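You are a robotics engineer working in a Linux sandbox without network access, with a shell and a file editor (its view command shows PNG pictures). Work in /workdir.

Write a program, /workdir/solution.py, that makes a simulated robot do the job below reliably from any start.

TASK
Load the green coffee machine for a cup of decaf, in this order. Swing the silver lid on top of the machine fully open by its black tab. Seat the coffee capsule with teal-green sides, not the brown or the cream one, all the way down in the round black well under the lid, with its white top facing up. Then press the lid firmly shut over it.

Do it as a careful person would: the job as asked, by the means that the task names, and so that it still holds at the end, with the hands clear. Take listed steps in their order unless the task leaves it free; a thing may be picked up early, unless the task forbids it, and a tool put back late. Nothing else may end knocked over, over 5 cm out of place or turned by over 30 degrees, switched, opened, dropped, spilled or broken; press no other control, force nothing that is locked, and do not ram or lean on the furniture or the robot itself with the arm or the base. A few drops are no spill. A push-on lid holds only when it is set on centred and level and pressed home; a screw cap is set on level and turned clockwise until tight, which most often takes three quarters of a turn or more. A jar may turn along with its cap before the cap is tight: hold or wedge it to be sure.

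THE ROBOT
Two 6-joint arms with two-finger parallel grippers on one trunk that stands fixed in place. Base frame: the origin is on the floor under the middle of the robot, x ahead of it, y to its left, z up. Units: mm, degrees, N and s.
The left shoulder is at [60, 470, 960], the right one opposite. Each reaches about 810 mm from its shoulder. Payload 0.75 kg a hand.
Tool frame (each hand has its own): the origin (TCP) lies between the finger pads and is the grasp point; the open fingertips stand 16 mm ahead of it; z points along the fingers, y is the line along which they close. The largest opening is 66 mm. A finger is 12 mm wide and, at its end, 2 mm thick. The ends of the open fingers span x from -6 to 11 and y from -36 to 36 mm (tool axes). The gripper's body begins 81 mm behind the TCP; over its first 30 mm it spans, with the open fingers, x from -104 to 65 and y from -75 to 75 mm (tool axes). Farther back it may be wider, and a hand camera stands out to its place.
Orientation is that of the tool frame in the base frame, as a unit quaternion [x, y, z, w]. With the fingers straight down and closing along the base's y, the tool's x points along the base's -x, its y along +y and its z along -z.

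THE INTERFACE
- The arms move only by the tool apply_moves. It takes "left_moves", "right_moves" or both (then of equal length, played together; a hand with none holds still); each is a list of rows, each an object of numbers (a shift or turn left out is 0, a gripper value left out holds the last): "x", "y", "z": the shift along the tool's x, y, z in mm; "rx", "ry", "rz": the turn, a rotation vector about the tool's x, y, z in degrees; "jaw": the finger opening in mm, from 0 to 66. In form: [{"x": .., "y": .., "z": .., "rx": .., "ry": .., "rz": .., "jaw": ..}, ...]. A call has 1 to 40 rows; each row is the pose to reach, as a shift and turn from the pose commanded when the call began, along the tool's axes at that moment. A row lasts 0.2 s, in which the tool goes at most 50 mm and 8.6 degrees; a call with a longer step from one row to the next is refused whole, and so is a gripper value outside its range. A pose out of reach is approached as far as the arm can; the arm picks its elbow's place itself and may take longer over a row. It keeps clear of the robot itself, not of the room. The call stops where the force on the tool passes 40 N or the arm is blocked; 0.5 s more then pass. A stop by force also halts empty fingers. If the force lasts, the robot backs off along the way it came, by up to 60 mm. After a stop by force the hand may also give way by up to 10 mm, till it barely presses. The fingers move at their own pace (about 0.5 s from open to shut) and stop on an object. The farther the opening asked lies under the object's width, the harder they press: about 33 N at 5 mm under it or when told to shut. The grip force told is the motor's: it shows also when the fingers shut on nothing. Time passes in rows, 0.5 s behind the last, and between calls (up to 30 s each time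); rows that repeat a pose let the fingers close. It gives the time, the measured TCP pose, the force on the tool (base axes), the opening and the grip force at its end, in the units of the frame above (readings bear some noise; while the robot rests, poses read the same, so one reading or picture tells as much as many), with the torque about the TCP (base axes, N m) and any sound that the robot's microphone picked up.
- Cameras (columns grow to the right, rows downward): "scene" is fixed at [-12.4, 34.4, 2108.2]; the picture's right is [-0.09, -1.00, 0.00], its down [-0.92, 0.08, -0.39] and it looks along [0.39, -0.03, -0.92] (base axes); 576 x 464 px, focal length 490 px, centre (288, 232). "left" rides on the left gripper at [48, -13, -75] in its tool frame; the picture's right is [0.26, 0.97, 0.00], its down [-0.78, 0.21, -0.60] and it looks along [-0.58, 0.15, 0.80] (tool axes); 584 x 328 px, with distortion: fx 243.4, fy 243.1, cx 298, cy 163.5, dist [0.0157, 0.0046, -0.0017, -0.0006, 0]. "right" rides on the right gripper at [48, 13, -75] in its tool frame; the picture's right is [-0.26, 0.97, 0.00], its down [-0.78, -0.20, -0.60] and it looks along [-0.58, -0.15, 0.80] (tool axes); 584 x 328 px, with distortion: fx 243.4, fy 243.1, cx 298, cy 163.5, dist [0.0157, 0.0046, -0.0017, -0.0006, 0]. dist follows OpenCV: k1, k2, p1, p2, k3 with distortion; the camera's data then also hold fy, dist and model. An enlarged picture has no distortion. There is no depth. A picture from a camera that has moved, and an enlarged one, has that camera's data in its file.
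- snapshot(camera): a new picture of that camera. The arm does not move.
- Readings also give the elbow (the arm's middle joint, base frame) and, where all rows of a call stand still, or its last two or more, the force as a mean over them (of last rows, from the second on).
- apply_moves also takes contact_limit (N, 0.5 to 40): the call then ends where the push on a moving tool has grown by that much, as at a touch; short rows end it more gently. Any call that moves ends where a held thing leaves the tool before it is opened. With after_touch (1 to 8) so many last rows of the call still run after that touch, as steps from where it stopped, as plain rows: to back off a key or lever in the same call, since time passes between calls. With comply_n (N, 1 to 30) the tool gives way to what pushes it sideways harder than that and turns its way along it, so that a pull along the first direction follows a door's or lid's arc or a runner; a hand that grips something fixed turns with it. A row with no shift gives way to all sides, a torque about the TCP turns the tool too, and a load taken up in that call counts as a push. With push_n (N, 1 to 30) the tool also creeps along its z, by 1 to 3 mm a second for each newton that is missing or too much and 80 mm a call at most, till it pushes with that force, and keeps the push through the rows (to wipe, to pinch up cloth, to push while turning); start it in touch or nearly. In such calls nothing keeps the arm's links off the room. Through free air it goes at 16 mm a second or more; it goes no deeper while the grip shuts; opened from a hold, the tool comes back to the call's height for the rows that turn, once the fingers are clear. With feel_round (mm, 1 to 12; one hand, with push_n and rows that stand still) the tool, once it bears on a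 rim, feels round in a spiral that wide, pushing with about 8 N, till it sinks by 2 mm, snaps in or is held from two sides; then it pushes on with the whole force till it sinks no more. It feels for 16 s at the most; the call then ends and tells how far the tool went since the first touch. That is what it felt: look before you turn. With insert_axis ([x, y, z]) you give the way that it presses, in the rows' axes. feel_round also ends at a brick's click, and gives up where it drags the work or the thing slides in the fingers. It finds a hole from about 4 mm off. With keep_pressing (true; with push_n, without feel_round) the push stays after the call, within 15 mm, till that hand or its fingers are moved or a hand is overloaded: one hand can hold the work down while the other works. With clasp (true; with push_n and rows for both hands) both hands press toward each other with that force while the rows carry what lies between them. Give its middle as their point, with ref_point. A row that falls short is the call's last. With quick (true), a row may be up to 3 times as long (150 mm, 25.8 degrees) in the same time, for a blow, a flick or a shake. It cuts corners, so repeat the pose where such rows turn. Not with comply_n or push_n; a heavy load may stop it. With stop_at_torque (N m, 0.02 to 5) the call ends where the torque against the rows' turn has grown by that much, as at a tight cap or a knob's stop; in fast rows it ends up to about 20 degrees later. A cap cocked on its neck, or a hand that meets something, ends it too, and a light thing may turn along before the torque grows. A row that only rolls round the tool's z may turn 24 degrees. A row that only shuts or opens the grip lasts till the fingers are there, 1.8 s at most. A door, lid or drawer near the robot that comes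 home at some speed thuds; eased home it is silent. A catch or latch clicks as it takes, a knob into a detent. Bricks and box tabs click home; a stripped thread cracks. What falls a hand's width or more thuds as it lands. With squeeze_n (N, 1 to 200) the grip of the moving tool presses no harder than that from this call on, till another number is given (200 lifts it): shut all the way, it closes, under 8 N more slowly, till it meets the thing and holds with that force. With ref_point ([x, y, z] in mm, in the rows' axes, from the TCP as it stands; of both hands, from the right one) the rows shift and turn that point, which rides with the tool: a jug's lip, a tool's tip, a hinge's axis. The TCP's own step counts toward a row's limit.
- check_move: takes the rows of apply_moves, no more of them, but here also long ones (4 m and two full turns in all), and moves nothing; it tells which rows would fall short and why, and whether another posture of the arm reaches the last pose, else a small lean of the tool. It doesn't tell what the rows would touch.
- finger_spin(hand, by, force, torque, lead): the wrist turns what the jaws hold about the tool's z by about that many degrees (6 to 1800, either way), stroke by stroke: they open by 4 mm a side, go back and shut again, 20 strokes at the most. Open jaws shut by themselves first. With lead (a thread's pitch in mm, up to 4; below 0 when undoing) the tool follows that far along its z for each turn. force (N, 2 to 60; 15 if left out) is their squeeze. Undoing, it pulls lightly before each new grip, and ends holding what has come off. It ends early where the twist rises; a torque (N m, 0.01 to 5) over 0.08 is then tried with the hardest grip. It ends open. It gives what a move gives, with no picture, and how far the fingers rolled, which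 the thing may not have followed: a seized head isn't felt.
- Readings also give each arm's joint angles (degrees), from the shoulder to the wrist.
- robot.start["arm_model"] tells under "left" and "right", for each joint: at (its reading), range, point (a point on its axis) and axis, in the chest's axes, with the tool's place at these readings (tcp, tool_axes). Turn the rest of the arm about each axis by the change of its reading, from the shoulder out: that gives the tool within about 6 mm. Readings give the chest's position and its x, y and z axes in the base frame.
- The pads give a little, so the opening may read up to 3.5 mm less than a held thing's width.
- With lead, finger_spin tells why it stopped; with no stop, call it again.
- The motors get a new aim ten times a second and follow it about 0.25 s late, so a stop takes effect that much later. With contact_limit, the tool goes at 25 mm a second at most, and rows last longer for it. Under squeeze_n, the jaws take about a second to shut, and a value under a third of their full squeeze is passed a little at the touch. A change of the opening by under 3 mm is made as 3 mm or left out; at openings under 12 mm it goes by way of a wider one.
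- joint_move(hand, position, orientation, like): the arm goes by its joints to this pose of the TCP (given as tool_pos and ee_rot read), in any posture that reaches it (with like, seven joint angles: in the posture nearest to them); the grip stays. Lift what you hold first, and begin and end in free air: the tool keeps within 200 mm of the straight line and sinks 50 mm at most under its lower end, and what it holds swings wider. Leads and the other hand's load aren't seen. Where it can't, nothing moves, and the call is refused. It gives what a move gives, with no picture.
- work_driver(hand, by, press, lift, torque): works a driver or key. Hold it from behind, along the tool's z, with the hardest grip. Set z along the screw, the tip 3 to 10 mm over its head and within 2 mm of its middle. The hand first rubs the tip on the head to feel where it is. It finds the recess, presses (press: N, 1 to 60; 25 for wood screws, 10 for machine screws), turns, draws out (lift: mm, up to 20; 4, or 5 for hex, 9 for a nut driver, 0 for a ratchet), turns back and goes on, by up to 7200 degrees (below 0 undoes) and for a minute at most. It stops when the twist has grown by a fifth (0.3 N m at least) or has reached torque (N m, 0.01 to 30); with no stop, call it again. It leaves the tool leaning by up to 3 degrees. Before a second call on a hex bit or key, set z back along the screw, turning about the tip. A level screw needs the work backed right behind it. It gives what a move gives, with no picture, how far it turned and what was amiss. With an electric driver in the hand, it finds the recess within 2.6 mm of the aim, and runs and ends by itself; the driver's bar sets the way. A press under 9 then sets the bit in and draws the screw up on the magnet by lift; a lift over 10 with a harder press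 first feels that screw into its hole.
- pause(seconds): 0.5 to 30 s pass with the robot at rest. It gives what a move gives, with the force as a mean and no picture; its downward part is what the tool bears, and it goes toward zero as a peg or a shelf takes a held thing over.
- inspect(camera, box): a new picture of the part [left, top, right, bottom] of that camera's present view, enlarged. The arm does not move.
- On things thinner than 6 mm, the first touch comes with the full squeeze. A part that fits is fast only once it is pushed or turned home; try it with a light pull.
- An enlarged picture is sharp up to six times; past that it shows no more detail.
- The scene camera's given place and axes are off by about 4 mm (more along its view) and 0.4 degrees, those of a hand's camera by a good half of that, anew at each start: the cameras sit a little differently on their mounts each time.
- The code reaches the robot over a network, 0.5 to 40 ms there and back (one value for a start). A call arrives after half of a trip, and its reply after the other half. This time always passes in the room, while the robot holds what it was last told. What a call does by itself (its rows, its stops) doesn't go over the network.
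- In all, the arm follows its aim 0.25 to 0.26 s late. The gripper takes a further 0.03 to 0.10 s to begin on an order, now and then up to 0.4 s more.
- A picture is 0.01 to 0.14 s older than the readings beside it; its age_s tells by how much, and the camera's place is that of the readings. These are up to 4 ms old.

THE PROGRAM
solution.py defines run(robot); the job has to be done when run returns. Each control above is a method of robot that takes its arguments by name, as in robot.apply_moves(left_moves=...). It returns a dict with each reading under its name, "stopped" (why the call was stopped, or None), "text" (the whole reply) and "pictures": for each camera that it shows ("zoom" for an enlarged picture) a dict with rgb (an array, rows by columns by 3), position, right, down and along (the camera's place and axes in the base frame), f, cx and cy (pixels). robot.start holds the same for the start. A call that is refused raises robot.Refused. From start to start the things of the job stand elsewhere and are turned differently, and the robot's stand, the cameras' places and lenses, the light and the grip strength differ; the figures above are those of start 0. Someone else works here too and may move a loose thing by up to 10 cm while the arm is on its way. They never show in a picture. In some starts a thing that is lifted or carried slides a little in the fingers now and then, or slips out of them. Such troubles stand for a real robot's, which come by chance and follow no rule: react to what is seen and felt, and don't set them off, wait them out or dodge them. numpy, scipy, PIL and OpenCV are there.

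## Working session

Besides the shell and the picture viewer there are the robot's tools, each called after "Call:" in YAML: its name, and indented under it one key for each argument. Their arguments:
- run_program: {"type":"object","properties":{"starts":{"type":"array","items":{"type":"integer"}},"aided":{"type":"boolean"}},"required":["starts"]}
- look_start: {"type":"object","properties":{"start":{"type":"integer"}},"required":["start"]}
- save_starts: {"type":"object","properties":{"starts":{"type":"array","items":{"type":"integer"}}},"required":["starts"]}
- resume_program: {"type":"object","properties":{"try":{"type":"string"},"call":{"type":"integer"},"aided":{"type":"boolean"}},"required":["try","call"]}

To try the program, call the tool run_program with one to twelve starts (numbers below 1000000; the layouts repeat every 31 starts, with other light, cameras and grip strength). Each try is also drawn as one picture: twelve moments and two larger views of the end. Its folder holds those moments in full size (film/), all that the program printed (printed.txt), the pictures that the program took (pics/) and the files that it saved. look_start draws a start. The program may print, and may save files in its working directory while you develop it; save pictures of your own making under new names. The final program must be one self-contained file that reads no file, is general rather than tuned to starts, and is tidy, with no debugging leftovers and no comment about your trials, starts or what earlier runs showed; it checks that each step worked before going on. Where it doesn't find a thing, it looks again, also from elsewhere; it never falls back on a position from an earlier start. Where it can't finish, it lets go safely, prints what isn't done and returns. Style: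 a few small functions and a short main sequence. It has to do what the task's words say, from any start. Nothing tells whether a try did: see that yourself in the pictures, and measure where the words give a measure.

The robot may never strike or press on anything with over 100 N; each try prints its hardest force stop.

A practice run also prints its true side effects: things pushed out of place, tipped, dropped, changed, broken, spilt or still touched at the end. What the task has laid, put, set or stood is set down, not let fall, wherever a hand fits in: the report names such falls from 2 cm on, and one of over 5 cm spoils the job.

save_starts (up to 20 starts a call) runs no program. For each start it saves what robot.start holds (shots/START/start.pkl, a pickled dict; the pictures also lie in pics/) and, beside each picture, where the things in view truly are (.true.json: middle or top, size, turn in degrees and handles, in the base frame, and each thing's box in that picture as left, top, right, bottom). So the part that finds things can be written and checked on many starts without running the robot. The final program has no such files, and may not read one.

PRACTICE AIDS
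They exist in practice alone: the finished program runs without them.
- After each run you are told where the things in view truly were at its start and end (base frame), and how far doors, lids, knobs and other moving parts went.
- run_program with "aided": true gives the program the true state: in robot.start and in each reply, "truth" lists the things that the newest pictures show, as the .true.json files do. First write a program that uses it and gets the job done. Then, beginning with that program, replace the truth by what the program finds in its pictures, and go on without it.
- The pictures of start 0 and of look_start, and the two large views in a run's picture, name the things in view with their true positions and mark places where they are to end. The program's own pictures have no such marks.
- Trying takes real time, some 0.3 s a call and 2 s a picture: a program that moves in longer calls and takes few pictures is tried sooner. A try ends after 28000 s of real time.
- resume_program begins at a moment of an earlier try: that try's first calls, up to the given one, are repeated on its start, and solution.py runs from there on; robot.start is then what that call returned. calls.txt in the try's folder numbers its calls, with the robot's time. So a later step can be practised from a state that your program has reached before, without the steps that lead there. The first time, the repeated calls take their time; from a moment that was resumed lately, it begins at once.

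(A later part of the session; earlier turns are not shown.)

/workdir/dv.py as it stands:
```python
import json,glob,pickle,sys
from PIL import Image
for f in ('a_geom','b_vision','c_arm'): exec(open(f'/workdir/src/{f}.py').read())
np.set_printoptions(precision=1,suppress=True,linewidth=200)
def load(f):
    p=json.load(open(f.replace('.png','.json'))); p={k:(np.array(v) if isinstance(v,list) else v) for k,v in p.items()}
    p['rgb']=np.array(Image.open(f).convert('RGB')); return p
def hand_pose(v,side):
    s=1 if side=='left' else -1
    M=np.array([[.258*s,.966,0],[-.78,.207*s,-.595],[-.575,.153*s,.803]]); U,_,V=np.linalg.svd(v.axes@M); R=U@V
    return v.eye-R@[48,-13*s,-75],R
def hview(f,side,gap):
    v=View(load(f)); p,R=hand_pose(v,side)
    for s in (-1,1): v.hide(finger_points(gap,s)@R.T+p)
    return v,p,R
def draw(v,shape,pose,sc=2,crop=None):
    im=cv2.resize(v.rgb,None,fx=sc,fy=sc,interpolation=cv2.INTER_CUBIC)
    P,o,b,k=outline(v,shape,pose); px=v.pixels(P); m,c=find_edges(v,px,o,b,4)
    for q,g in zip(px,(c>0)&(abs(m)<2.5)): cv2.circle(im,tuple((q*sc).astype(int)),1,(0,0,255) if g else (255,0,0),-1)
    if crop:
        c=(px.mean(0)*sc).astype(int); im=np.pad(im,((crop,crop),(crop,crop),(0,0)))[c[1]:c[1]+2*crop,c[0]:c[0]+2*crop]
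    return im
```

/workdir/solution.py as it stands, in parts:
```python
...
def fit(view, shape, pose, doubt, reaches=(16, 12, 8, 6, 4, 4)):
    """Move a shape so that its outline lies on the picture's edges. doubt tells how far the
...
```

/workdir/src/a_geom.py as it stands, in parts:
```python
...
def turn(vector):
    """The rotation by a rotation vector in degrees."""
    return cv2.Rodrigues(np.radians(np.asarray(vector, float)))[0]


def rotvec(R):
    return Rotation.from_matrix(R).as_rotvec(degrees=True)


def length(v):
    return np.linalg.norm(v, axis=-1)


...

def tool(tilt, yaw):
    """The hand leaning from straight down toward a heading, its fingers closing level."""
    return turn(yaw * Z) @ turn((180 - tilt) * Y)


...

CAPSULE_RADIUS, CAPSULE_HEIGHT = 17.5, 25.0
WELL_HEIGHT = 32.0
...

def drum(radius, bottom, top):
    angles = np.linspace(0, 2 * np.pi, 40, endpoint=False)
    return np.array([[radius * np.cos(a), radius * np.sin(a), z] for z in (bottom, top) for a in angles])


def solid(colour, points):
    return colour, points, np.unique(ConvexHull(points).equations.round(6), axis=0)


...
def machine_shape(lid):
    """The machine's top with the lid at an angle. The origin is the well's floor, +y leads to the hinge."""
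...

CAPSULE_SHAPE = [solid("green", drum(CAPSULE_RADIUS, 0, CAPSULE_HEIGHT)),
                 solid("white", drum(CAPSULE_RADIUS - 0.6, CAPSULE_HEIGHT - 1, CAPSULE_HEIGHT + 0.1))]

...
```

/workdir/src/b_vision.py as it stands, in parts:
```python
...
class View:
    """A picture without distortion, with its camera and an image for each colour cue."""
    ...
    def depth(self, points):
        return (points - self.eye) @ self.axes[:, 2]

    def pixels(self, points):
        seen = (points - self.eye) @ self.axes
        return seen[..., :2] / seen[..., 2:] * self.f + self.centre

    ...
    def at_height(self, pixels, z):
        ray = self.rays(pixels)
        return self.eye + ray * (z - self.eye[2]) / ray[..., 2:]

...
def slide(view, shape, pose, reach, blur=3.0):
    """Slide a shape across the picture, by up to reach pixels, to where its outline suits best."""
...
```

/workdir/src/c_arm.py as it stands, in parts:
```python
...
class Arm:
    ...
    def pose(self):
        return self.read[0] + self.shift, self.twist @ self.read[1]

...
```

```bash
cd /workdir; python3 - <<'E'
s=open('src/a_geom.py').read()
s=s.replace("CAPSULE_RADIUS, CAPSULE_HEIGHT = 17.5, 25.0","CAPSULE_RADIUS, CAPSULE_HEIGHT = 18.0, 24.8")
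s=s.replace('''def drum(radius, bottom, top):
    angles = np.linspace(0, 2 * np.pi, 40, endpoint=False)
    return np.array([[radius * np.cos(a), radius * np.sin(a), z] for z in (bottom, top) for a in angles])
''','''def circle(radius, z, n=40):
    angles = np.linspace(0, 2 * np.pi, n, endpoint=False)
    return np.column_stack([radius * np.cos(angles), radius * np.sin(angles), np.full(n, z)])


def drum(radius, bottom, top):
    return np.vstack([circle(radius, bottom), circle(radius, top)])
''')
s=s.replace('''[solid("green", drum(CAPSULE_RADIUS, 0, CAPSULE_HEIGHT)),
                 solid("white", drum(CAPSULE_RADIUS - 0.6, CAPSULE_HEIGHT - 1, CAPSULE_HEIGHT + 0.1))]''','''[solid("green", np.vstack([circle(15.2, 0), circle(CAPSULE_RADIUS, CAPSULE_HEIGHT)])),
                 solid("white", drum(CAPSULE_RADIUS - 0.4, CAPSULE_HEIGHT, CAPSULE_HEIGHT + 0.05))]''')
s=s.replace('''def tool(tilt''','''def placed(pose, points):
    """Points given in the frame of a pose."""
    return np.asarray(points, float) @ pose[1].T + pose[0]


def tool(tilt''')
open('src/a_geom.py','w').write(s)
E
cat > t9.py <<'E'
exec(open('dv.py').read())
import time
def blobs(view,mask,z):
    n,lab,st,cen=cv2.connectedComponentsWithStats(mask.astype(np.uint8))
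    P=view.at_height(cen[1:]+.5,z); s=view.depth(P)/view.f[0]
    return P,st[1:,4]*s**2,st[1:,2:4].max(1)*s
for s in range(31):
    d=pickle.load(open(f'shots/{s}/start.pkl','rb')); v=View(d['pictures']['scene']); T={x['name']:x for x in json.load(open(f'shots/{s}/pics/000_scene.true.json'))['things']}
    W=np.array(T['coffee machine capsule well']['top']); C=np.array(T['decaf coffee capsule']['centre'])
    t0=time.time(); P,A,_=blobs(v,v.cues[2]>.12,1130); S=machine_shape(0); res=[]
    for p in P[A>8000]:
        for yaw in range(0,360,15):
            R=turn(yaw*Z); res.append(slide(v,S,(p-R@[0,60,0],R),16,1.5))
    res.sort(key=lambda r:-r[1]); pose,g=fit(v,S,res[0][0],(30,30,30,.3,.3,10),(6,5,4,3,3))
    other=max([r[1] for r in res if length(r[0][0]-res[0][0][0])>40]+[0])
    w=v.cues[1]; top=w-cv2.morphologyEx(w,cv2.MORPH_OPEN,np.ones((27,27),np.uint8))
    Q,B,D=blobs(v,top>.35,961); ok=(B>300)&(B<1800)&(D<60); Q=Q[ok]
    teal=[]
    for q in Q:
        px=v.pixels(q+np.vstack([circle(r,0) for r in (15,17,19,21,23)])); teal.append(np.sort(map_coordinates(v.cues[2],px.T[::-1]-.5,order=1,mode='nearest'))[-10:].mean())
    i=length(Q-C).argmin()
    print(s,pose[0]-W,round(rotvec(pose[1])[2],1),round(g,2),'score %.1f other %.1f'%(res[0][1],other),'%.1fs'%(time.time()-t0),'| n',len(Q),(Q[i]-C)[:2],int(B[ok][i]),'teal %.2f'%teal[i],np.sort(np.delete(teal,i))[::-1][:5].round(2).tolist())
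E
python3 t9.py
```

```text
0 [ 7.8 -2.8 -8.7] -1.2 0.91 score 10.8 other 5.3 0.5s | n 29 [ 3.2 -4.9] 904 teal -0.04 [0.1899999976158142, 0.18000000715255737, 0.18000000715255737, 0.009999999776482582, -0.09000000357627869]
1 [ 13.2  -5.7 -13.2] -1.7 0.87 score 12.6 other 6.3 0.3s | n 18 [ 7.2 -8.3] 1016 teal -0.02 [0.3799999952316284, 0.33000001311302185, 0.25, 0.25, 0.10999999940395355]
2 [  7.9   4.7 -11.7] -1.1 0.95 score 13.9 other 7.3 0.3s | n 18 [1.2 3.4] 962 teal -0.10 [0.33000001311302185, 0.2800000011920929, 0.2800000011920929, 0.18000000715255737, 0.05000000074505806]
3 [ 12.3 -12.4  -1.9] -0.4 0.87 score 16.2 other 7.9 0.3s | n 37 [ 10.  -17.1] 885 teal -0.03 [0.23000000417232513, 0.20999999344348907, 0.20000000298023224, 0.1599999964237213, 0.15000000596046448]
4 [ 4.1  2.7 -6.4] -1.4 0.87 score 11.7 other 5.7 0.4s | n 19 [0.7 1.2] 942 teal -0.05 [0.20999999344348907, 0.1899999976158142, 0.18000000715255737, 0.1599999964237213, -0.009999999776482582]
5 [ 6.2 -3.4 -5.1] -1.2 0.96 score 11.6 other 6.2 0.4s | n 33 [ -0.  -10.1] 1009 teal -0.09 [0.2199999988079071, 0.2199999988079071, 0.20000000298023224, 0.05999999865889549, 0.029999999329447746]
6 [-2.3  5.   7. ] -1.5 0.93 score 13.1 other 6.4 0.4s | n 24 [-2.7  4. ] 1005 teal 0.06 [0.33000001311302185, 0.2800000011920929, 0.20000000298023224, 0.18000000715255737, 0.05000000074505806]
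7 [ 1.9 10.6 -1.2] 0.2 0.81 score 11.1 other 6.0 0.4s | n 43 [1.9 5.3] 1059 teal 0.03 [0.3700000047683716, 0.33000001311302185, 0.3199999928474426, 0.2800000011920929, 0.25999999046325684]
8 [-0.1  3.9 -1.2] -0.2 0.82 score 17.3 other 7.8 0.2s | n 36 [-0.5  3.5] 904 teal 0.07 [0.3400000035762787, 0.3400000035762787, 0.3199999928474426, 0.3100000023841858, 0.28999999165534973]
9 [-0.4  5.1 -4.1] -1.7 0.95 score 11.9 other 6.1 0.3s | n 24 [-5.8  4.5] 868 teal 0.05 [0.25999999046325684, 0.25, 0.05999999865889549, -0.07000000029802322, -0.07999999821186066]
10 [  2.6   1.2 -11.4] -0.7 0.96 score 14.9 other 7.5 0.2s | n 18 [-3.2  1.6] 925 teal 0.03 [0.09000000357627869, 0.09000000357627869, 0.07999999821186066, 0.07999999821186066, 0.07999999821186066]
11 [-0.5 -1.4 -0.8] -0.1 0.84 score 15.9 other 7.2 0.4s | n 18 [-3.3 -1.1] 879 teal 0.05 [0.18000000715255737, -0.07000000029802322, -0.10999999940395355, -0.11999999731779099, -0.11999999731779099]
12 [ 1.4 12.7 -5.3] -1.9 0.9 score 18.9 other 7.2 0.4s | n 30 [-2.4 17.7] 829 teal 0.13 [0.3400000035762787, 0.30000001192092896, 0.2800000011920929, 0.27000001072883606, 0.23000000417232513]
13 [  0.7   6.4 -12.2] 0.6 0.99 score 12.9 other 7.7 0.3s | n 19 [-2.1 -3.3] 1015 teal -0.04 [0.3199999928474426, 0.30000001192092896, 0.28999999165534973, 0.2800000011920929, 0.23999999463558197]
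14 [ 6.7 -1.5 -8.6] -2.1 0.89 score 10.9 other 5.5 0.4s | n 28 [ 1.1 -1.9] 835 teal 0.06 [0.3199999928474426, 0.3100000023841858, 0.12999999523162842, -0.0, -0.029999999329447746]
15 [-3.9 -1.9  5.8] -0.1 0.98 score 16.3 other 7.9 0.3s | n 18 [-3.7 -5.3] 892 teal 0.18 [0.36000001430511475, 0.2800000011920929, 0.2800000011920929, 0.25, 0.12999999523162842]
16 [2.2 4.8 2.9] -1.9 0.89 score 12.8 other 6.7 0.4s | n 42 [-1.1  5.5] 1048 teal -0.04 [0.1899999976158142, 0.17000000178813934, 0.1599999964237213, 0.12999999523162842, 0.11999999731779099]
17 [ 6.7  8.9 -6.7] -1.4 0.99 score 10.8 other 6.3 0.5s | n 18 [1.5 4.4] 1024 teal -0.01 [0.3799999952316284, 0.36000001430511475, 0.36000001430511475, 0.3199999928474426, 0.30000001192092896]
18 [ 4.   1.4 -8.4] -0.0 0.96 score 11.7 other 7.1 0.3s | n 15 [ 2.7 -1.5] 1035 teal -0.10 [0.25999999046325684, 0.23999999463558197, 0.18000000715255737, -0.05999999865889549, -0.07999999821186066]
19 [12.7 -5.7 -3. ] -1.7 0.92 score 20.3 other 9.3 0.5s | n 32 [ 8.4 -5. ] 832 teal -0.02 [0.23999999463558197, 0.2199999988079071, 0.20000000298023224, 0.18000000715255737, 0.17000000178813934]
20 [ -4.5 -11.   -6.6] -1.1 0.92 score 14.4 other 7.2 0.3s | n 12 [ -8.9 -16.4] 944 teal -0.05 [0.3400000035762787, 0.3400000035762787, 0.07999999821186066, -0.029999999329447746, -0.029999999329447746]
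21 [ 0.6  2.  -9.9] -1.7 0.83 score 10.6 other 5.2 0.5s | n 23 [-4.  -1.5] 939 teal 0.02 [0.3700000047683716, 0.33000001311302185, 0.3199999928474426, 0.2800000011920929, 0.07000000029802322]
22 [  4.9  -7.3 -12.1] -1.1 0.93 score 13.2 other 7.0 0.2s | n 20 [-1.2 -9.7] 948 teal -0.02 [0.27000001072883606, 0.27000001072883606, 0.17000000178813934, 0.029999999329447746, -0.10999999940395355]
23 [  7.6  13.3 -20.7] 0.1 0.98 score 10.4 other 5.8 0.4s | n 29 [3.9 4.7] 970 teal -0.02 [0.38999998569488525, 0.3499999940395355, 0.3499999940395355, 0.33000001311302185, 0.33000001311302185]
24 [ 6.1 -6.8  0.1] -0.9 0.9 score 14.3 other 7.2 0.5s | n 18 [ 3.6 -9.1] 893 teal -0.07 [0.17000000178813934, 0.1599999964237213, 0.14000000059604645, -0.019999999552965164, -0.12999999523162842]
25 [  6.5   0.1 -20.6] 0.1 0.97 score 13.7 other 7.4 0.3s | n 27 [ 2.3 -4.7] 1035 teal -0.04 [0.47999998927116394, 0.4300000071525574, 0.3400000035762787, 0.33000001311302185, 0.28999999165534973]
26 [  7.5   1.3 -11.6] -1.9 0.88 score 11.5 other 5.5 0.5s | n 31 [-2.1 -0.9] 987 teal 0.01 [0.3499999940395355, 0.25, 0.14000000059604645, 0.14000000059604645, 0.03999999910593033]
27 [  7.9   7.1 -12.1] -1.0 0.9 score 9.9 other 5.5 0.4s | n 31 [1.4 3.5] 990 teal -0.05 [0.23999999463558197, 0.2199999988079071, -0.05000000074505806, -0.07000000029802322, -0.07999999821186066]
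28 [6.1 4.7 0.8] 0.0 0.88 score 12.7 other 6.3 0.5s | n 23 [5.4 5. ] 982 teal 0.11 [0.1899999976158142, 0.15000000596046448, 0.09000000357627869, -0.07999999821186066, -0.09000000357627869]
29 [ -5.3  -0.4 -10.3] -1.0 0.95 score 14.9 other 7.6 0.3s | n 20 [-11.9  -1.4] 951 teal -0.02 [0.25, 0.07999999821186066, -0.03999999910593033, -0.07000000029802322, -0.10000000149011612]
30 [ 7.3  4.2 -2.6] -2.1 0.87 score 11.5 other 5.6 0.4s | n 27 [3.4 4. ] 906 teal 0.09 [0.44999998807907104, 0.3700000047683716, 0.33000001311302185, 0.33000001311302185, 0.3199999928474426]
```

```bash
cd /workdir; ls; ls runs; wc -l src/*; cat src/a_geom.py src/b_vision.py
```

```text
bundle.py
dev.py
dv.py
e1.py
e2.py
e3.py
e4.py
e5.py
fit0.py
lib0.py
mg.py
mont.py
pics
runs
shots
solution.py
src
start0
summ.py
t1.py
t2.py
t3.py
t4.py
t5.py
t6.py
t7.py
t8.py
t9.py
v
003_start0
004_start0
005_start0
006_start0
007_start0
008_start21
008_start3
008_start8
009_start0
  109 src/a_geom.py
  145 src/b_vision.py
  124 src/c_arm.py
   71 src/x1.py
  449 total
"""Load the coffee machine: swing its lid open, seat the decaf capsule, press the lid shut.

Things are found in the scene picture and measured again with the hand cameras, by fitting
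the outlines of simple solids. The left hand works at the machine; the right hand brings the
capsule within its reach. Lengths are in mm, angles in degrees; a pose is (point, rotation).
"""
import itertools

import cv2
import numpy as np
from scipy.ndimage import map_coordinates
from scipy.spatial import ConvexHull
from scipy.spatial.transform import Rotation

X, Y, Z = np.eye(3)


class Unfinished(Exception):
    """A step could not be done."""


# ---------------------------------------------------------------- geometry

def turn(vector):
    """The rotation by a rotation vector in degrees."""
    return cv2.Rodrigues(np.radians(np.asarray(vector, float)))[0]


def rotvec(R):
    return Rotation.from_matrix(R).as_rotvec(degrees=True)


def length(v):
    return np.linalg.norm(v, axis=-1)


def heading(v):
    return np.degrees(np.arctan2(v[1], v[0]))


def placed(pose, points):
    """Points given in the frame of a pose."""
    return np.asarray(points, float) @ pose[1].T + pose[0]


def tool(tilt, yaw):
    """The hand leaning from straight down toward a heading, its fingers closing level."""
    return turn(yaw * Z) @ turn((180 - tilt) * Y)


def between(a, b, step, angle):
    """Poses on the straight way from a to b, without a itself."""
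    w = rotvec(b[1] @ a[1].T)
    n = int(np.ceil(max(length(b[0] - a[0]) / step, length(w) / angle, 1e-6)))
    return [(a[0] + (b[0] - a[0]) * t, turn(w * t) @ a[1]) for t in np.arange(1, n + 1) / n]


# ---------------------------------------------------------------- shapes

CAPSULE_RADIUS, CAPSULE_HEIGHT = 18.0, 24.8
WELL_HEIGHT = 32.0
MACHINE_HEIGHT = 200.0
PIVOT = np.array([0.0, 41.0, 37.0])
LID_OPEN = 100.0


def block(x, y, z, radius):
    """Surface points of a box with rounded edges."""
    ways = np.array([w for w in itertools.product((-1, -0.4, 0.4, 1), repeat=3) if 1 in np.abs(w)])
    low, high = np.transpose([x, y, z])
    return np.where(ways > 0, high - radius, low + radius) + radius * ways / length(ways)[:, None]


def circle(radius, z, n=40):
    angles = np.linspace(0, 2 * np.pi, n, endpoint=False)
    return np.column_stack([radius * np.cos(angles), radius * np.sin(angles), np.full(n, z)])


def drum(radius, bottom, top):
    return np.vstack([circle(radius, bottom), circle(radius, top)])


def solid(colour, points):
    return colour, points, np.unique(ConvexHull(points).equations.round(6), axis=0)


def swung(points, angle):
    return (np.asarray(points, float) - PIVOT) @ turn(-angle * X).T + PIVOT


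def machine_shape(lid):
    """The machine's top with the lid at an angle. The origin is the well's floor, +y leads to the hinge."""
    return [solid("black", swung(block((-20, 20), (-60, -31), (35, 41), 2), lid)),
            solid("silver", swung(block((-31.7, 31.7), (-33, 40), (33.3, 41.2), 1.5), lid)),
            solid("black", drum(28, 0, WELL_HEIGHT)),
            solid("black", block((-24, 24), (37, 47), (-2, 31), 2)),
            solid("green", block((-70, 70), (-60, 175), (-50, 0), 11))]


CAPSULE_SHAPE = [solid("green", np.vstack([circle(15.2, 0), circle(CAPSULE_RADIUS, CAPSULE_HEIGHT)])),
                 solid("white", drum(CAPSULE_RADIUS - 0.4, CAPSULE_HEIGHT, CAPSULE_HEIGHT + 0.05))]


def finger_points(gap, side):
    """A finger in the tool frame, with a margin."""
    sections = ((20, (-7, 11), 5), (-33, (-28, 25), 28), (-55, (-34, 32), 31))
    return np.array([(x, side * (gap / 2 + y), z) for z, xs, wide in sections for x in xs for y in (-3, wide)])


# ---------------------------------------------------------------- fitting shapes to pictures

CUES = ("black", "white", "green")


class View:
    """A picture without distortion, with its camera and an image for each colour cue."""

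    def __init__(self, picture):
        self.rgb = picture["rgb"]
        self.eye = np.array(picture["position"], float)
        self.axes = np.column_stack([picture[k] for k in ("right", "down", "along")])
        self.f = np.array([picture["f"], picture.get("fy", picture["f"])])
        self.centre = np.array([picture["cx"], picture["cy"]])
        self.size = np.array(self.rgb.shape[1::-1])
        self.hidden = np.zeros(self.rgb.shape[:2], np.uint8)
        red, green, blue = cv2.split(cv2.GaussianBlur(self.rgb.astype(np.float32), (0, 0), 1.0))
        self.cues = [-np.sqrt((red + green + blue) / 3 + 2) / 6,
                     np.minimum(red, blue) / 120,
                     4 * (green - red) / (green + red + 40)]

    def depth(self, points):
        return (points - self.eye) @ self.axes[:, 2]

    def pixels(self, points):
        seen = (points - self.eye) @ self.axes
        return seen[..., :2] / seen[..., 2:] * self.f + self.centre

    def rays(self, pixels):
        flat = (np.asarray(pixels, float) - self.centre) / self.f
        return flat @ self.axes[:, :2].T + self.axes[:, 2]

    def at_height(self, pixels, z):
        ray = self.rays(pixels)
        return self.eye + ray * (z - self.eye[2]) / ray[..., 2:]

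    def hide(self, points):
        corners = self.pixels(points[self.depth(points) > 3]).clip(-2e4, 2e4).astype(np.int32)
        cv2.fillConvexPoly(self.hidden, cv2.convexHull(corners), 1)

    def box_round(self, points):
        """The part of the picture, of the picture's proportions, that shows these points."""
        px = self.pixels(points)
        low, high = px.min(0), px.max(0)
        span = self.size * np.clip(((high - low) / self.size).max(), 1 / 6, 1)
        corner = np.clip((low + high - span) / 2, 0, self.size - span)
        return [int(v) for v in (*corner, *(corner + span))]


def first_hit(shape, eye, rays):
    """For each ray, the number of the solid that it meets first, or -1."""
    reach = []
    for _, _, planes in shape:
        slope = rays @ planes[:, :3].T + 1e-12
        t = -(planes[:, :3] @ eye + planes[:, 3]) / slope
        enter, leave = np.where(slope < 0, t, 0).max(1), np.where(slope > 0, t, np.inf).min(1)
        reach.append(np.where(enter < leave, enter, np.inf))
    return np.where(np.isfinite(np.min(reach, 0)), np.argmin(reach, 0), -1)


def outline(view, shape, pose, spacing=4.0):
    """Points on the visible outlines of a shape: their place, the way in the picture in which
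    a cue falls off there, the number of that cue, and that of their solid."""
    p, R = pose
    parts = []
    for k, (_, points, _) in enumerate(shape):
        points = points @ R.T + p
        points = points[view.depth(points) > 10]
        if len(points) < 4:
            continue
        ring = points[ConvexHull(view.pixels(points)).vertices]
        ring = np.vstack([ring, ring[:1]])
        sides = np.diff(view.pixels(ring), axis=0)
        run = np.r_[0, np.cumsum(length(sides))]
        at = np.arange(0, run[-1], spacing)
        out = sides[np.searchsorted(run, at, "right") - 1] @ [[0, -1], [1, 0]]
        parts.append((np.transpose([np.interp(at, run, c) for c in ring.T]),
                      out / length(out)[:, None], np.full(len(at), k)))
    if not parts:
        return np.zeros((0, 3)), np.zeros((0, 2)), np.zeros(0, int), np.zeros(0, int)
    points, out, owner = map(np.concatenate, zip(*parts))
    px = view.pixels(points)
    keep = ((px > 3) & (px < view.size - 4)).all(1)
    keep[keep] = view.hidden[px[keep, 1].astype(int), px[keep, 0].astype(int)] == 0
    points, out, owner, px = points[keep], out[keep], owner[keep], px[keep]
    inner, outer = (first_hit(shape, (view.eye - p) @ R, view.rays(px + s * out) @ R) for s in (-1.5, 1.5))
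    cues = np.array([CUES.index(s[0]) if s[0] in CUES else len(CUES) for s in shape] + [len(CUES)])
    sign = np.sign(cues[outer] - cues[inner])
    keep = (inner == owner) & (sign != 0)
    return points[keep], (out * sign[:, None])[keep], np.minimum(cues[inner], cues[outer])[keep], owner[keep]


def find_edges(view, px, out, cue, reach):
    """How far along its normal the picture's edge lies from each point, and how clear it is."""
    steps = np.arange(-reach - 1.0, reach + 2)
    at = (px[:, None] + steps[:, None] * out[:, None] - 0.5).T[::-1]
    values = np.choose(cue, [map_coordinates(image, at, order=1, mode="nearest") for image in view.cues])
    fall, steps = values[:-2] - values[2:], steps[1:-1]
    merit = (np.minimum(fall, 0.25) + 0.2 * fall) * np.exp(-0.5 * (steps[:, None] / reach) ** 2)
    best, n = merit.argmax(0).clip(1, len(steps) - 2), np.arange(len(px))
    a, b, c = fall[best - 1, n], fall[best, n], fall[best + 1, n]
    finer = np.clip(0.5 * (a - c) / np.minimum(a - 2 * b + c, -1e-6), -1, 1)
    return steps[best] + finer, np.clip(b / 0.15, 0, 1) * (b > 0.04)


def slide(view, shape, pose, reach, blur=3.0):
    """Slide a shape across the picture, by up to reach pixels, to where its outline suits best."""
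    points, out, cue, _ = outline(view, shape, pose)
    slopes = [np.pad(np.clip(np.gradient(cv2.GaussianBlur(image, (0, 0), blur)), -0.2 / blur, 0.2 / blur),
                     ((0, 0), (reach, reach), (reach, reach))) for image in view.cues]
    score = np.zeros((2 * reach + 1,) * 2)
    for (u, v), normal, k in zip(view.pixels(points).astype(int), out, cue):
        down, right = slopes[k][:, v:v + 2 * reach + 1, u:u + 2 * reach + 1]
        score -= normal[0] * right + normal[1] * down
    shift = np.array(np.unravel_index(score.argmax(), score.shape)[::-1]) - reach
    return (pose[0] + view.axes[:, :2] @ (shift / view.f) * view.depth(pose[0]), pose[1]), score.max()


def agreement(view, shape, pose, part=None):
    """The share of a shape's outline, or of one solid's, that lies on edges of the picture."""
    points, out, cue, owner = outline(view, shape, pose)
    miss, clear = find_edges(view, view.pixels(points), out, cue, 4)
    good = ((clear > 0) & (np.abs(miss) < 2.5))[(owner == part) | (part is None)]
    return good.sum() / max(len(good), 12)


def fit(view, shape, pose, doubt, reaches=(16, 12, 8, 6, 4, 4)):
    """Move a shape so that its outline lies on the picture's edges. doubt tells how far the
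    given pose may be off, along and about x, y and z."""
    p, R = pose
    firm = 1 / np.square(doubt)
    for reach in reaches:
        points, out, cue, _ = outline(view, shape, (p, R))
        px = view.pixels(points)
        miss, clear = find_edges(view, px, out, cue, reach)
        motions = [*np.eye(3), *(np.radians(np.cross(axis, points - p)) for axis in np.eye(3))]
        J = np.transpose([((view.pixels(points + 0.01 * m) - px) * out).sum(1) * 100 for m in motions])
        back, step = np.r_[pose[0] - p, rotvec(pose[1] @ R.T)], np.zeros(6)
        for _ in range(5):
            weight = clear / 9 / (1 + (3 * (miss - J @ step) / reach) ** 2)
            step = np.linalg.solve(J.T * weight @ J + np.diag(firm), J.T @ (weight * miss) + firm * back)
        p, R = p + step[:3], turn(step[3:]) @ R
    return (p, R), agreement(view, shape, (p, R))
```

```bash
cd /workdir; cat src/c_arm.py src/x1.py; cat dv.py t9.py mg.py
```

```text
# ---------------------------------------------------------------- the arms

class Arm:
    """One arm. Its poses are true ones, as far as the hand camera has told how the readings
    are off; its commands lead the joints by the dead band of their friction."""

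    JOINTS = [0, 1, 3, 4, 5, 6]

    def __init__(self, robot, side):
        self.robot, self.side = robot, side
        model, chest = robot.start["arm_model"][side], np.array(robot.start["chest position"])
        self.zero, self.limits, self.axes, self.pivots = (
            np.array(model[k], float)[self.JOINTS] for k in ("at", "range", "axis", "point"))
        self.pivots += chest
        self.tip = np.array(model["tcp"]) + chest, Rotation.from_matrix(np.transpose(model["tool_axes"])).as_matrix()
        self.shift, self.twist = np.zeros(3), np.eye(3)
        self.play = np.array([0.17, 1.05, 0.65, 0.17, 0.4, 0.15])
        self.slack = np.zeros(6)
        self.note(robot.start)
        self.aim, self.aim_q = self.read, self.q
        camera = View(robot.start["pictures"][side])
        self.camera, self.mount = camera, ((camera.eye - self.read[0]) @ self.read[1], self.read[1].T @ camera.axes)

    def forward(self, q):
        R, t, pivots, axes = np.eye(3), np.zeros(3), [], []
        for axis, pivot, angle in zip(self.axes, self.pivots, q - self.zero):
            pivots.append(R @ pivot + t)
            axes.append(R @ axis)
            joint = turn(axis * angle)
            t, R = t + R @ (pivot - joint @ pivot), R @ joint
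        return (R @ self.tip[0] + t, R @ self.tip[1]), np.array(pivots), np.array(axes)

    def inverse(self, pose, q):
        """The joint angles near q that give a pose as read, and by how much they miss it."""
        for _ in range(60):
            (p, R), pivots, axes = self.forward(q)
            miss = np.r_[pose[0] - p, 3.5 * rotvec(pose[1] @ R.T)]
            if length(miss) < 0.02:
                break
            J = np.vstack([np.radians(np.cross(axes, p - pivots)).T, 3.5 * axes.T])
            step = np.linalg.solve(J.T @ J + 0.005 * np.eye(6), J.T @ miss)
            q = np.clip(q + step / max(1, np.abs(step).max() / 15), *self.limits.T)
        return q, length(miss)

    def stretch(self, pose):
        """The wrist's distance from the shoulder, as a share of the most that it can be."""
        shoulder, elbow, wrist = self.pivots[[1, 2, 4]]
        hand = length(self.tip[0] - wrist)
        return length(pose[0] - hand * pose[1][:, 2] - shoulder) / (length(elbow - shoulder) + length(wrist - elbow))

    def note(self, reply):
        self.read = np.array(reply[self.side + "_tool_pos"]), Rotation.from_quat(reply[self.side + "_ee_rot"]).as_matrix()
        self.q = self.inverse(self.read, np.array(reply[self.side + "_joint angles"])[self.JOINTS])[0]
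        self.gap, self.force = reply[self.side + "_finger_gap"], np.array(reply[self.side + "_contact_force"])
        self.heard = str(reply.get("heard") or "")

    @property
    def pose(self):
        return self.read[0] + self.shift, self.twist @ self.read[1]

    def send(self, aims, jaw=None, **options):
        """Command these poses in one call; tell whether it ran to its end."""
        p, R = self.aim
        rows = [dict(zip(("x", "y", "z", "rx", "ry", "rz"), map(float, [*(a - p) @ R, *rotvec(R.T @ b)])),
                     **({} if jaw is None else {"jaw": float(jaw)})) for a, b in aims]
        reply = self.robot.apply_moves(**{self.side + "_moves": rows}, **options)
        self.note(reply)
        if reply["stopped"]:
            self.aim, self.aim_q, self.slack = self.read, self.q, np.zeros(6)
        else:
            self.aim = aims[-1]
            self.aim_q = self.inverse(self.aim, self.q)[0]
        return not reply["stopped"]

    def follow(self, path, jaw=None):
        """Go along closely spaced poses in one call; tell whether it ran to its end."""
        q, slack, aims = self.q, self.slack, [self.aim]
        sag, before = self.aim_q - self.q - slack, (self.q, slack)
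        for p, R in path:
            goal, miss = self.inverse((p - self.shift, self.twist.T @ R), q)
            if miss > 2:
                raise Unfinished(f"the {self.side} arm cannot reach {np.round(p)}")
            q, slack = goal, np.clip(slack + 15 * (goal - q), -self.play, self.play)
            aims += between(aims[-1], self.forward(np.clip(q + sag + slack, *self.limits.T))[0], 45, 8)
        self.slack = slack
        if not all(self.send(aims[i:i + 40], jaw) for i in range(1, len(aims), 40)):
            return False
        crossed = (np.abs(q - before[0]) < 3) & (np.abs(slack - before[1]) > 1.9 * self.play)
        self.play = self.play + crossed * np.clip(0.4 * (q - self.q) * np.sign(slack), -0.2 * self.play, 0.2 * self.play)
        self.slack = np.where(crossed, np.sign(slack) * self.play, slack)
        return True

    def go(self, p, R=None, within=12.0, jaw=None, step=25.0, tries=7):
        """Go straight to a pose and correct until the readings are there."""
        goal, stops = (np.asarray(p, float), self.pose[1] if R is None else R), 0
        for _ in range(tries):
            stops += not self.follow(between(self.pose, goal, step, 5), jaw)
            if length(self.pose[0] - goal[0]) < within:
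                return True
            if stops > 2:
                raise Unfinished(f"the {self.side} arm is held up on its way")
        return False

    def grip(self, jaw, **options):
        self.send([self.aim] * 3, jaw, **options)

    def look(self, points):
        """An enlarged picture of these points from the hand camera, with the fingers hidden."""
        p, R = self.pose
        self.camera.eye, self.camera.axes = p + R @ self.mount[0], R @ self.mount[1]
        reply = self.robot.inspect(camera=self.side, box=self.camera.box_round(points))
        view = View(reply["pictures"]["zoom"])
        view.eye, view.axes = p + self.twist @ (view.eye - self.read[0]), self.twist @ view.axes
        for side in (-1, 1):
            view.hide(finger_points(self.gap, side) @ R.T + p)
        return view

    def correct(self, seen, true):
        """A thing whose pose is known was seen at another: put that down to the readings."""
        back = true[1] @ seen[1].T
        self.shift = true[0] + back @ (self.pose[0] - seen[0]) - self.read[0]
        self.twist = back @ self.twist


import pickle
np.set_printoptions(precision=1,suppress=True,linewidth=200)
def TR(r): return {t['name']:t for t in r['truth']}
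def tr(robot,name):
    t=TR(robot.snapshot(camera='scene')).get(name); return t and {k:t[k] for k in t if k in('centre','tilt','now')}
_f=Arm.follow; _g=Arm.go; ERR=[]
def follow(s,path,jaw=None):
    ok=_f(s,path,jaw); ERR.append(round(float(length(s.pose[0]-path[-1][0])),1) if ok else 'STOP'); return ok
def go(s,*a,**k):
    ERR.clear(); r=_g(s,*a,**k)
    if len(ERR)>1: print('  go',s.side,ERR,s.play.round(2).tolist()[1:3])
    return r
Arm.follow=follow; Arm.go=go
def sight(arm,shape,pose,pts,doubt=(15,15,15,4,4,4),held=None):
    v=arm.look(pts@pose[1].T+pose[0])
    if held is not None: v.hide(held)
    seen,_=slide(v,shape,pose,int(v.f[0]/4)); seen,g=fit(v,shape,seen,doubt); s0=arm.shift
    arm.correct(seen,pose); print('sight',arm.side,round(g,2),'shift',arm.shift,'twist',rotvec(arm.twist)); return g
MP=block((-45,45),(-85,65),(-15,55),1); CP=block((-45,45),(-45,45),(-20,45),1)
PINCH=np.array([2,0,9.])
def pick(robot,A,C,R,h):
    g=C+h*Z-R@PINCH
    A.go(g-60*R[:,2]+50*Z,R,jaw=66); A.go(g-55*R[:,2],R,within=5)
    sight(A,CAPSULE_SHAPE,(C,np.eye(3)),CP,(15,15,15,4,4,.1))
    A.go(g-25*R[:,2],R,within=3)
    sight(A,CAPSULE_SHAPE,(C,np.eye(3)),CP,(15,15,15,4,4,.1))
    A.go(g,R,within=1.2,step=8)
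    sight(A,CAPSULE_SHAPE,(C,np.eye(3)),CP,(15,15,15,4,4,.1)); print('off',A.pose[0]-g)
    A.grip(0,squeeze_n=12); print('gap',A.gap,tr(robot,'decaf coffee capsule'))
    A.go(g+30*Z,R,step=8); print('lifted',A.pose[0]+R@PINCH-(h-12.5)*Z,A.gap,tr(robot,'decaf coffee capsule'))
    A.look(CP+A.pose[0]-25*Z)
def run(robot):
    T=TR(robot.start); W=np.array(T['coffee machine capsule well']['top']); M=(W,np.eye(3))
    C=np.array(T['decaf coffee capsule']['centre'])-12*Z
    L=Arm(robot,'left'); A=Arm(robot,'right'); rest=(np.array([280,380,1230.]),tool(45,-20))
    L.go(*rest); L.go(W+[-130,-10,85],tool(62,0)); sight(L,machine_shape(0),M,MP)
    L.go(W+[-80,-45,45],tool(68,0),within=4); sight(L,machine_shape(0),M,MP)
    F=tool(75,0)
    def tip(a,r=90,x=2): return W+PIVOT+[x,-r*np.cos(np.radians(a)),r*np.sin(np.radians(a))]-16*F[:,2]
    L.go(tip(-11,x=-40),F,jaw=0,within=2); L.go(tip(-11),F,step=8,within=3)
    for a0,a1 in [(-11,15),(15,45),(45,75),(75,92)]:
        L.follow([(tip(a),F) for a in np.linspace(a0,a1,8)[1:]]); print(a1,L.pose[0]-tip(a1),L.force,tr(robot,'coffee machine lid')['now'],L.heard)
    L.go(tip(82,x=-5),F); L.go(tip(82,x=-70),F); L.go(*rest,jaw=66); print(tr(robot,'coffee machine lid'))
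    S=np.array([W[0]-115,min(W[1]-135,10),C[2]])
    R=tool(33,heading(C-A.pivots[1])); pick(robot,A,C,R,18)
    R2=tool(33,heading(S-A.pivots[1])); g=S+18*Z-R2@PINCH
    A.go(g+30*Z,R2,within=4); print('carried',A.pose[0]+R2@PINCH-5.5*Z,A.gap,tr(robot,'decaf coffee capsule'))
    A.go(g,R2,within=2,step=6,tries=2); print('down',A.pose[0]+R2@PINCH-5.5*Z,A.gap,tr(robot,'decaf coffee capsule'))
    A.grip(60); A.go(g-50*R2[:,2]+20*Z,R2); A.go([300,-400,1150],tool(20,10))
    C=np.array(tr(robot,'decaf coffee capsule')['centre'])-12*Z; print('staged',C,S)
    R=tool(57,-30); L.go(W+[-180,-70,30],tool(62,-25)); pick(robot,L,C,R,21)
    def hold(c,R): return c+21*Z-R@PINCH
    tilt=next(t for t in range(57,80,2) if L.stretch((hold(W+45*Z,tool(t,5)),tool(t,5)))<.93); R=tool(tilt,5); print('tilt',tilt)
    L.go(hold(W+[-115,-50,10],R),tool(62,-10)); L.go(hold(W+[-110,-20,45],R),R,within=5)
    cap=lambda: drum(22,-24,8)+L.pose[0]+L.pose[1]@PINCH
    for x,z in [(-110,45),(-55,40),(0,40)]:
        L.go(hold(W+[x,-2,z],R),R,within=1.5 if x>-100 else 5); sight(L,machine_shape(100),M,MP,held=cap())
        print('cap',L.pose[0]+R@PINCH-8.5*Z,L.gap,tr(robot,'decaf coffee capsule'),tr(robot,'coffee machine lid'))
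    L.go(hold(W+[0,-1,37],R),R,within=1.2)
    L.go(hold(W+[0,-1,18],R),R,within=1.5,step=4,tries=3); print('in',L.pose[0]+R@PINCH-8.5*Z,L.force,tr(robot,'decaf coffee capsule'))
    L.look(MP+W); L.grip(44); print('let go',tr(robot,'decaf coffee capsule'))
    L.go(hold(W+[-10,-2,40],R),R,step=8); L.go(W+[-130,-10,100],R); L.look(MP+W)
    sc=View(robot.start['pictures']['scene']); robot.inspect(camera='scene',box=sc.box_round(MP+W))
    L.go(tip(118,80,-70),F,jaw=0,within=4); L.go(tip(118,80,0),F,within=4)
    for a0,a1 in [(118,95),(95,70),(70,45),(45,20)]:
        L.follow([(tip(a,80,0),F) for a in np.linspace(a0,a1,8)[1:]]); h=L.heard; robot.pause(seconds=1); print(a1,L.pose[0]-tip(a1,80,0),tr(robot,'coffee machine lid')['now'],h)
    R=tool(max(tilt,60),0); p=W+[0,-45,41]-R@[4,0,16]
    L.go(p+22*Z,R,within=3); L.go(p+8*Z,R,within=3)
    for k in range(9):
        L.send([(L.aim[0]-4*Z,L.aim[1])]); print(k,L.pose[0]-p,L.force,tr(robot,'coffee machine lid')['now'],L.heard)
    L.go(p+40*Z,R); L.go(*rest)
import json,glob,pickle,sys
from PIL import Image
for f in ('a_geom','b_vision','c_arm'): exec(open(f'/workdir/src/{f}.py').read())
np.set_printoptions(precision=1,suppress=True,linewidth=200)
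def load(f):
    p=json.load(open(f.replace('.png','.json'))); p={k:(np.array(v) if isinstance(v,list) else v) for k,v in p.items()}
    p['rgb']=np.array(Image.open(f).convert('RGB')); return p
def hand_pose(v,side):
    s=1 if side=='left' else -1
    M=np.array([[.258*s,.966,0],[-.78,.207*s,-.595],[-.575,.153*s,.803]]); U,_,V=np.linalg.svd(v.axes@M); R=U@V
    return v.eye-R@[48,-13*s,-75],R
def hview(f,side,gap):
    v=View(load(f)); p,R=hand_pose(v,side)
    for s in (-1,1): v.hide(finger_points(gap,s)@R.T+p)
    return v,p,R
def draw(v,shape,pose,sc=2,crop=None):
    im=cv2.resize(v.rgb,None,fx=sc,fy=sc,interpolation=cv2.INTER_CUBIC)
    P,o,b,k=outline(v,shape,pose); px=v.pixels(P); m,c=find_edges(v,px,o,b,4)
    for q,g in zip(px,(c>0)&(abs(m)<2.5)): cv2.circle(im,tuple((q*sc).astype(int)),1,(0,0,255) if g else (255,0,0),-1)
    if crop:
        c=(px.mean(0)*sc).astype(int); im=np.pad(im,((crop,crop),(crop,crop),(0,0)))[c[1]:c[1]+2*crop,c[0]:c[0]+2*crop]
    return im
exec(open('dv.py').read())
import time
def blobs(view,mask,z):
    n,lab,st,cen=cv2.connectedComponentsWithStats(mask.astype(np.uint8))
    P=view.at_height(cen[1:]+.5,z); s=view.depth(P)/view.f[0]
    return P,st[1:,4]*s**2,st[1:,2:4].max(1)*s
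for s in range(31):
    d=pickle.load(open(f'shots/{s}/start.pkl','rb')); v=View(d['pictures']['scene']); T={x['name']:x for x in json.load(open(f'shots/{s}/pics/000_scene.true.json'))['things']}
    W=np.array(T['coffee machine capsule well']['top']); C=np.array(T['decaf coffee capsule']['centre'])
    t0=time.time(); P,A,_=blobs(v,v.cues[2]>.12,1130); S=machine_shape(0); res=[]
    for p in P[A>8000]:
        for yaw in range(0,360,15):
            R=turn(yaw*Z); res.append(slide(v,S,(p-R@[0,60,0],R),16,1.5))
    res.sort(key=lambda r:-r[1]); pose,g=fit(v,S,res[0][0],(30,30,30,.3,.3,10),(6,5,4,3,3))
    other=max([r[1] for r in res if length(r[0][0]-res[0][0][0])>40]+[0])
    w=v.cues[1]; top=w-cv2.morphologyEx(w,cv2.MORPH_OPEN,np.ones((27,27),np.uint8))
    Q,B,D=blobs(v,top>.35,961); ok=(B>300)&(B<1800)&(D<60); Q=Q[ok]
    teal=[]
    for q in Q:
        px=v.pixels(q+np.vstack([circle(r,0) for r in (15,17,19,21,23)])); teal.append(np.sort(map_coordinates(v.cues[2],px.T[::-1]-.5,order=1,mode='nearest'))[-10:].mean())
    i=length(Q-C).argmin()
    print(s,pose[0]-W,round(rotvec(pose[1])[2],1),round(g,2),'score %.1f other %.1f'%(res[0][1],other),'%.1fs'%(time.time()-t0),'| n',len(Q),(Q[i]-C)[:2],int(B[ok][i]),'teal %.2f'%teal[i],np.sort(np.delete(teal,i))[::-1][:5].round(2).tolist())
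import sys, numpy as np
from PIL import Image, ImageDraw
# mg.py out cols scale files...
out,cols,sc=sys.argv[1],int(sys.argv[2]),float(sys.argv[3]); ims=[Image.open(f).convert('RGB') for f in sys.argv[4:]]
ims=[i.resize((int(i.width*sc),int(i.height*sc)),Image.LANCZOS) for i in ims]
w=max(i.width for i in ims); rows=[ims[k:k+cols] for k in range(0,len(ims),cols)]
H=sum(max(i.height for i in r) for r in rows); M=Image.new('RGB',(w*cols,H)); y=0; n=0
for r in rows:
    for k,i in enumerate(r):
        M.paste(i,(k*w,y)); f=sys.argv[4+n].split('/'); ImageDraw.Draw(M).text((k*w+3,y+3),(f[1]+' ' if len(f)>2 else '')+f[-1],fill=(255,0,255)); n+=1
    y+=max(i.height for i in r)
M.save(out)
```

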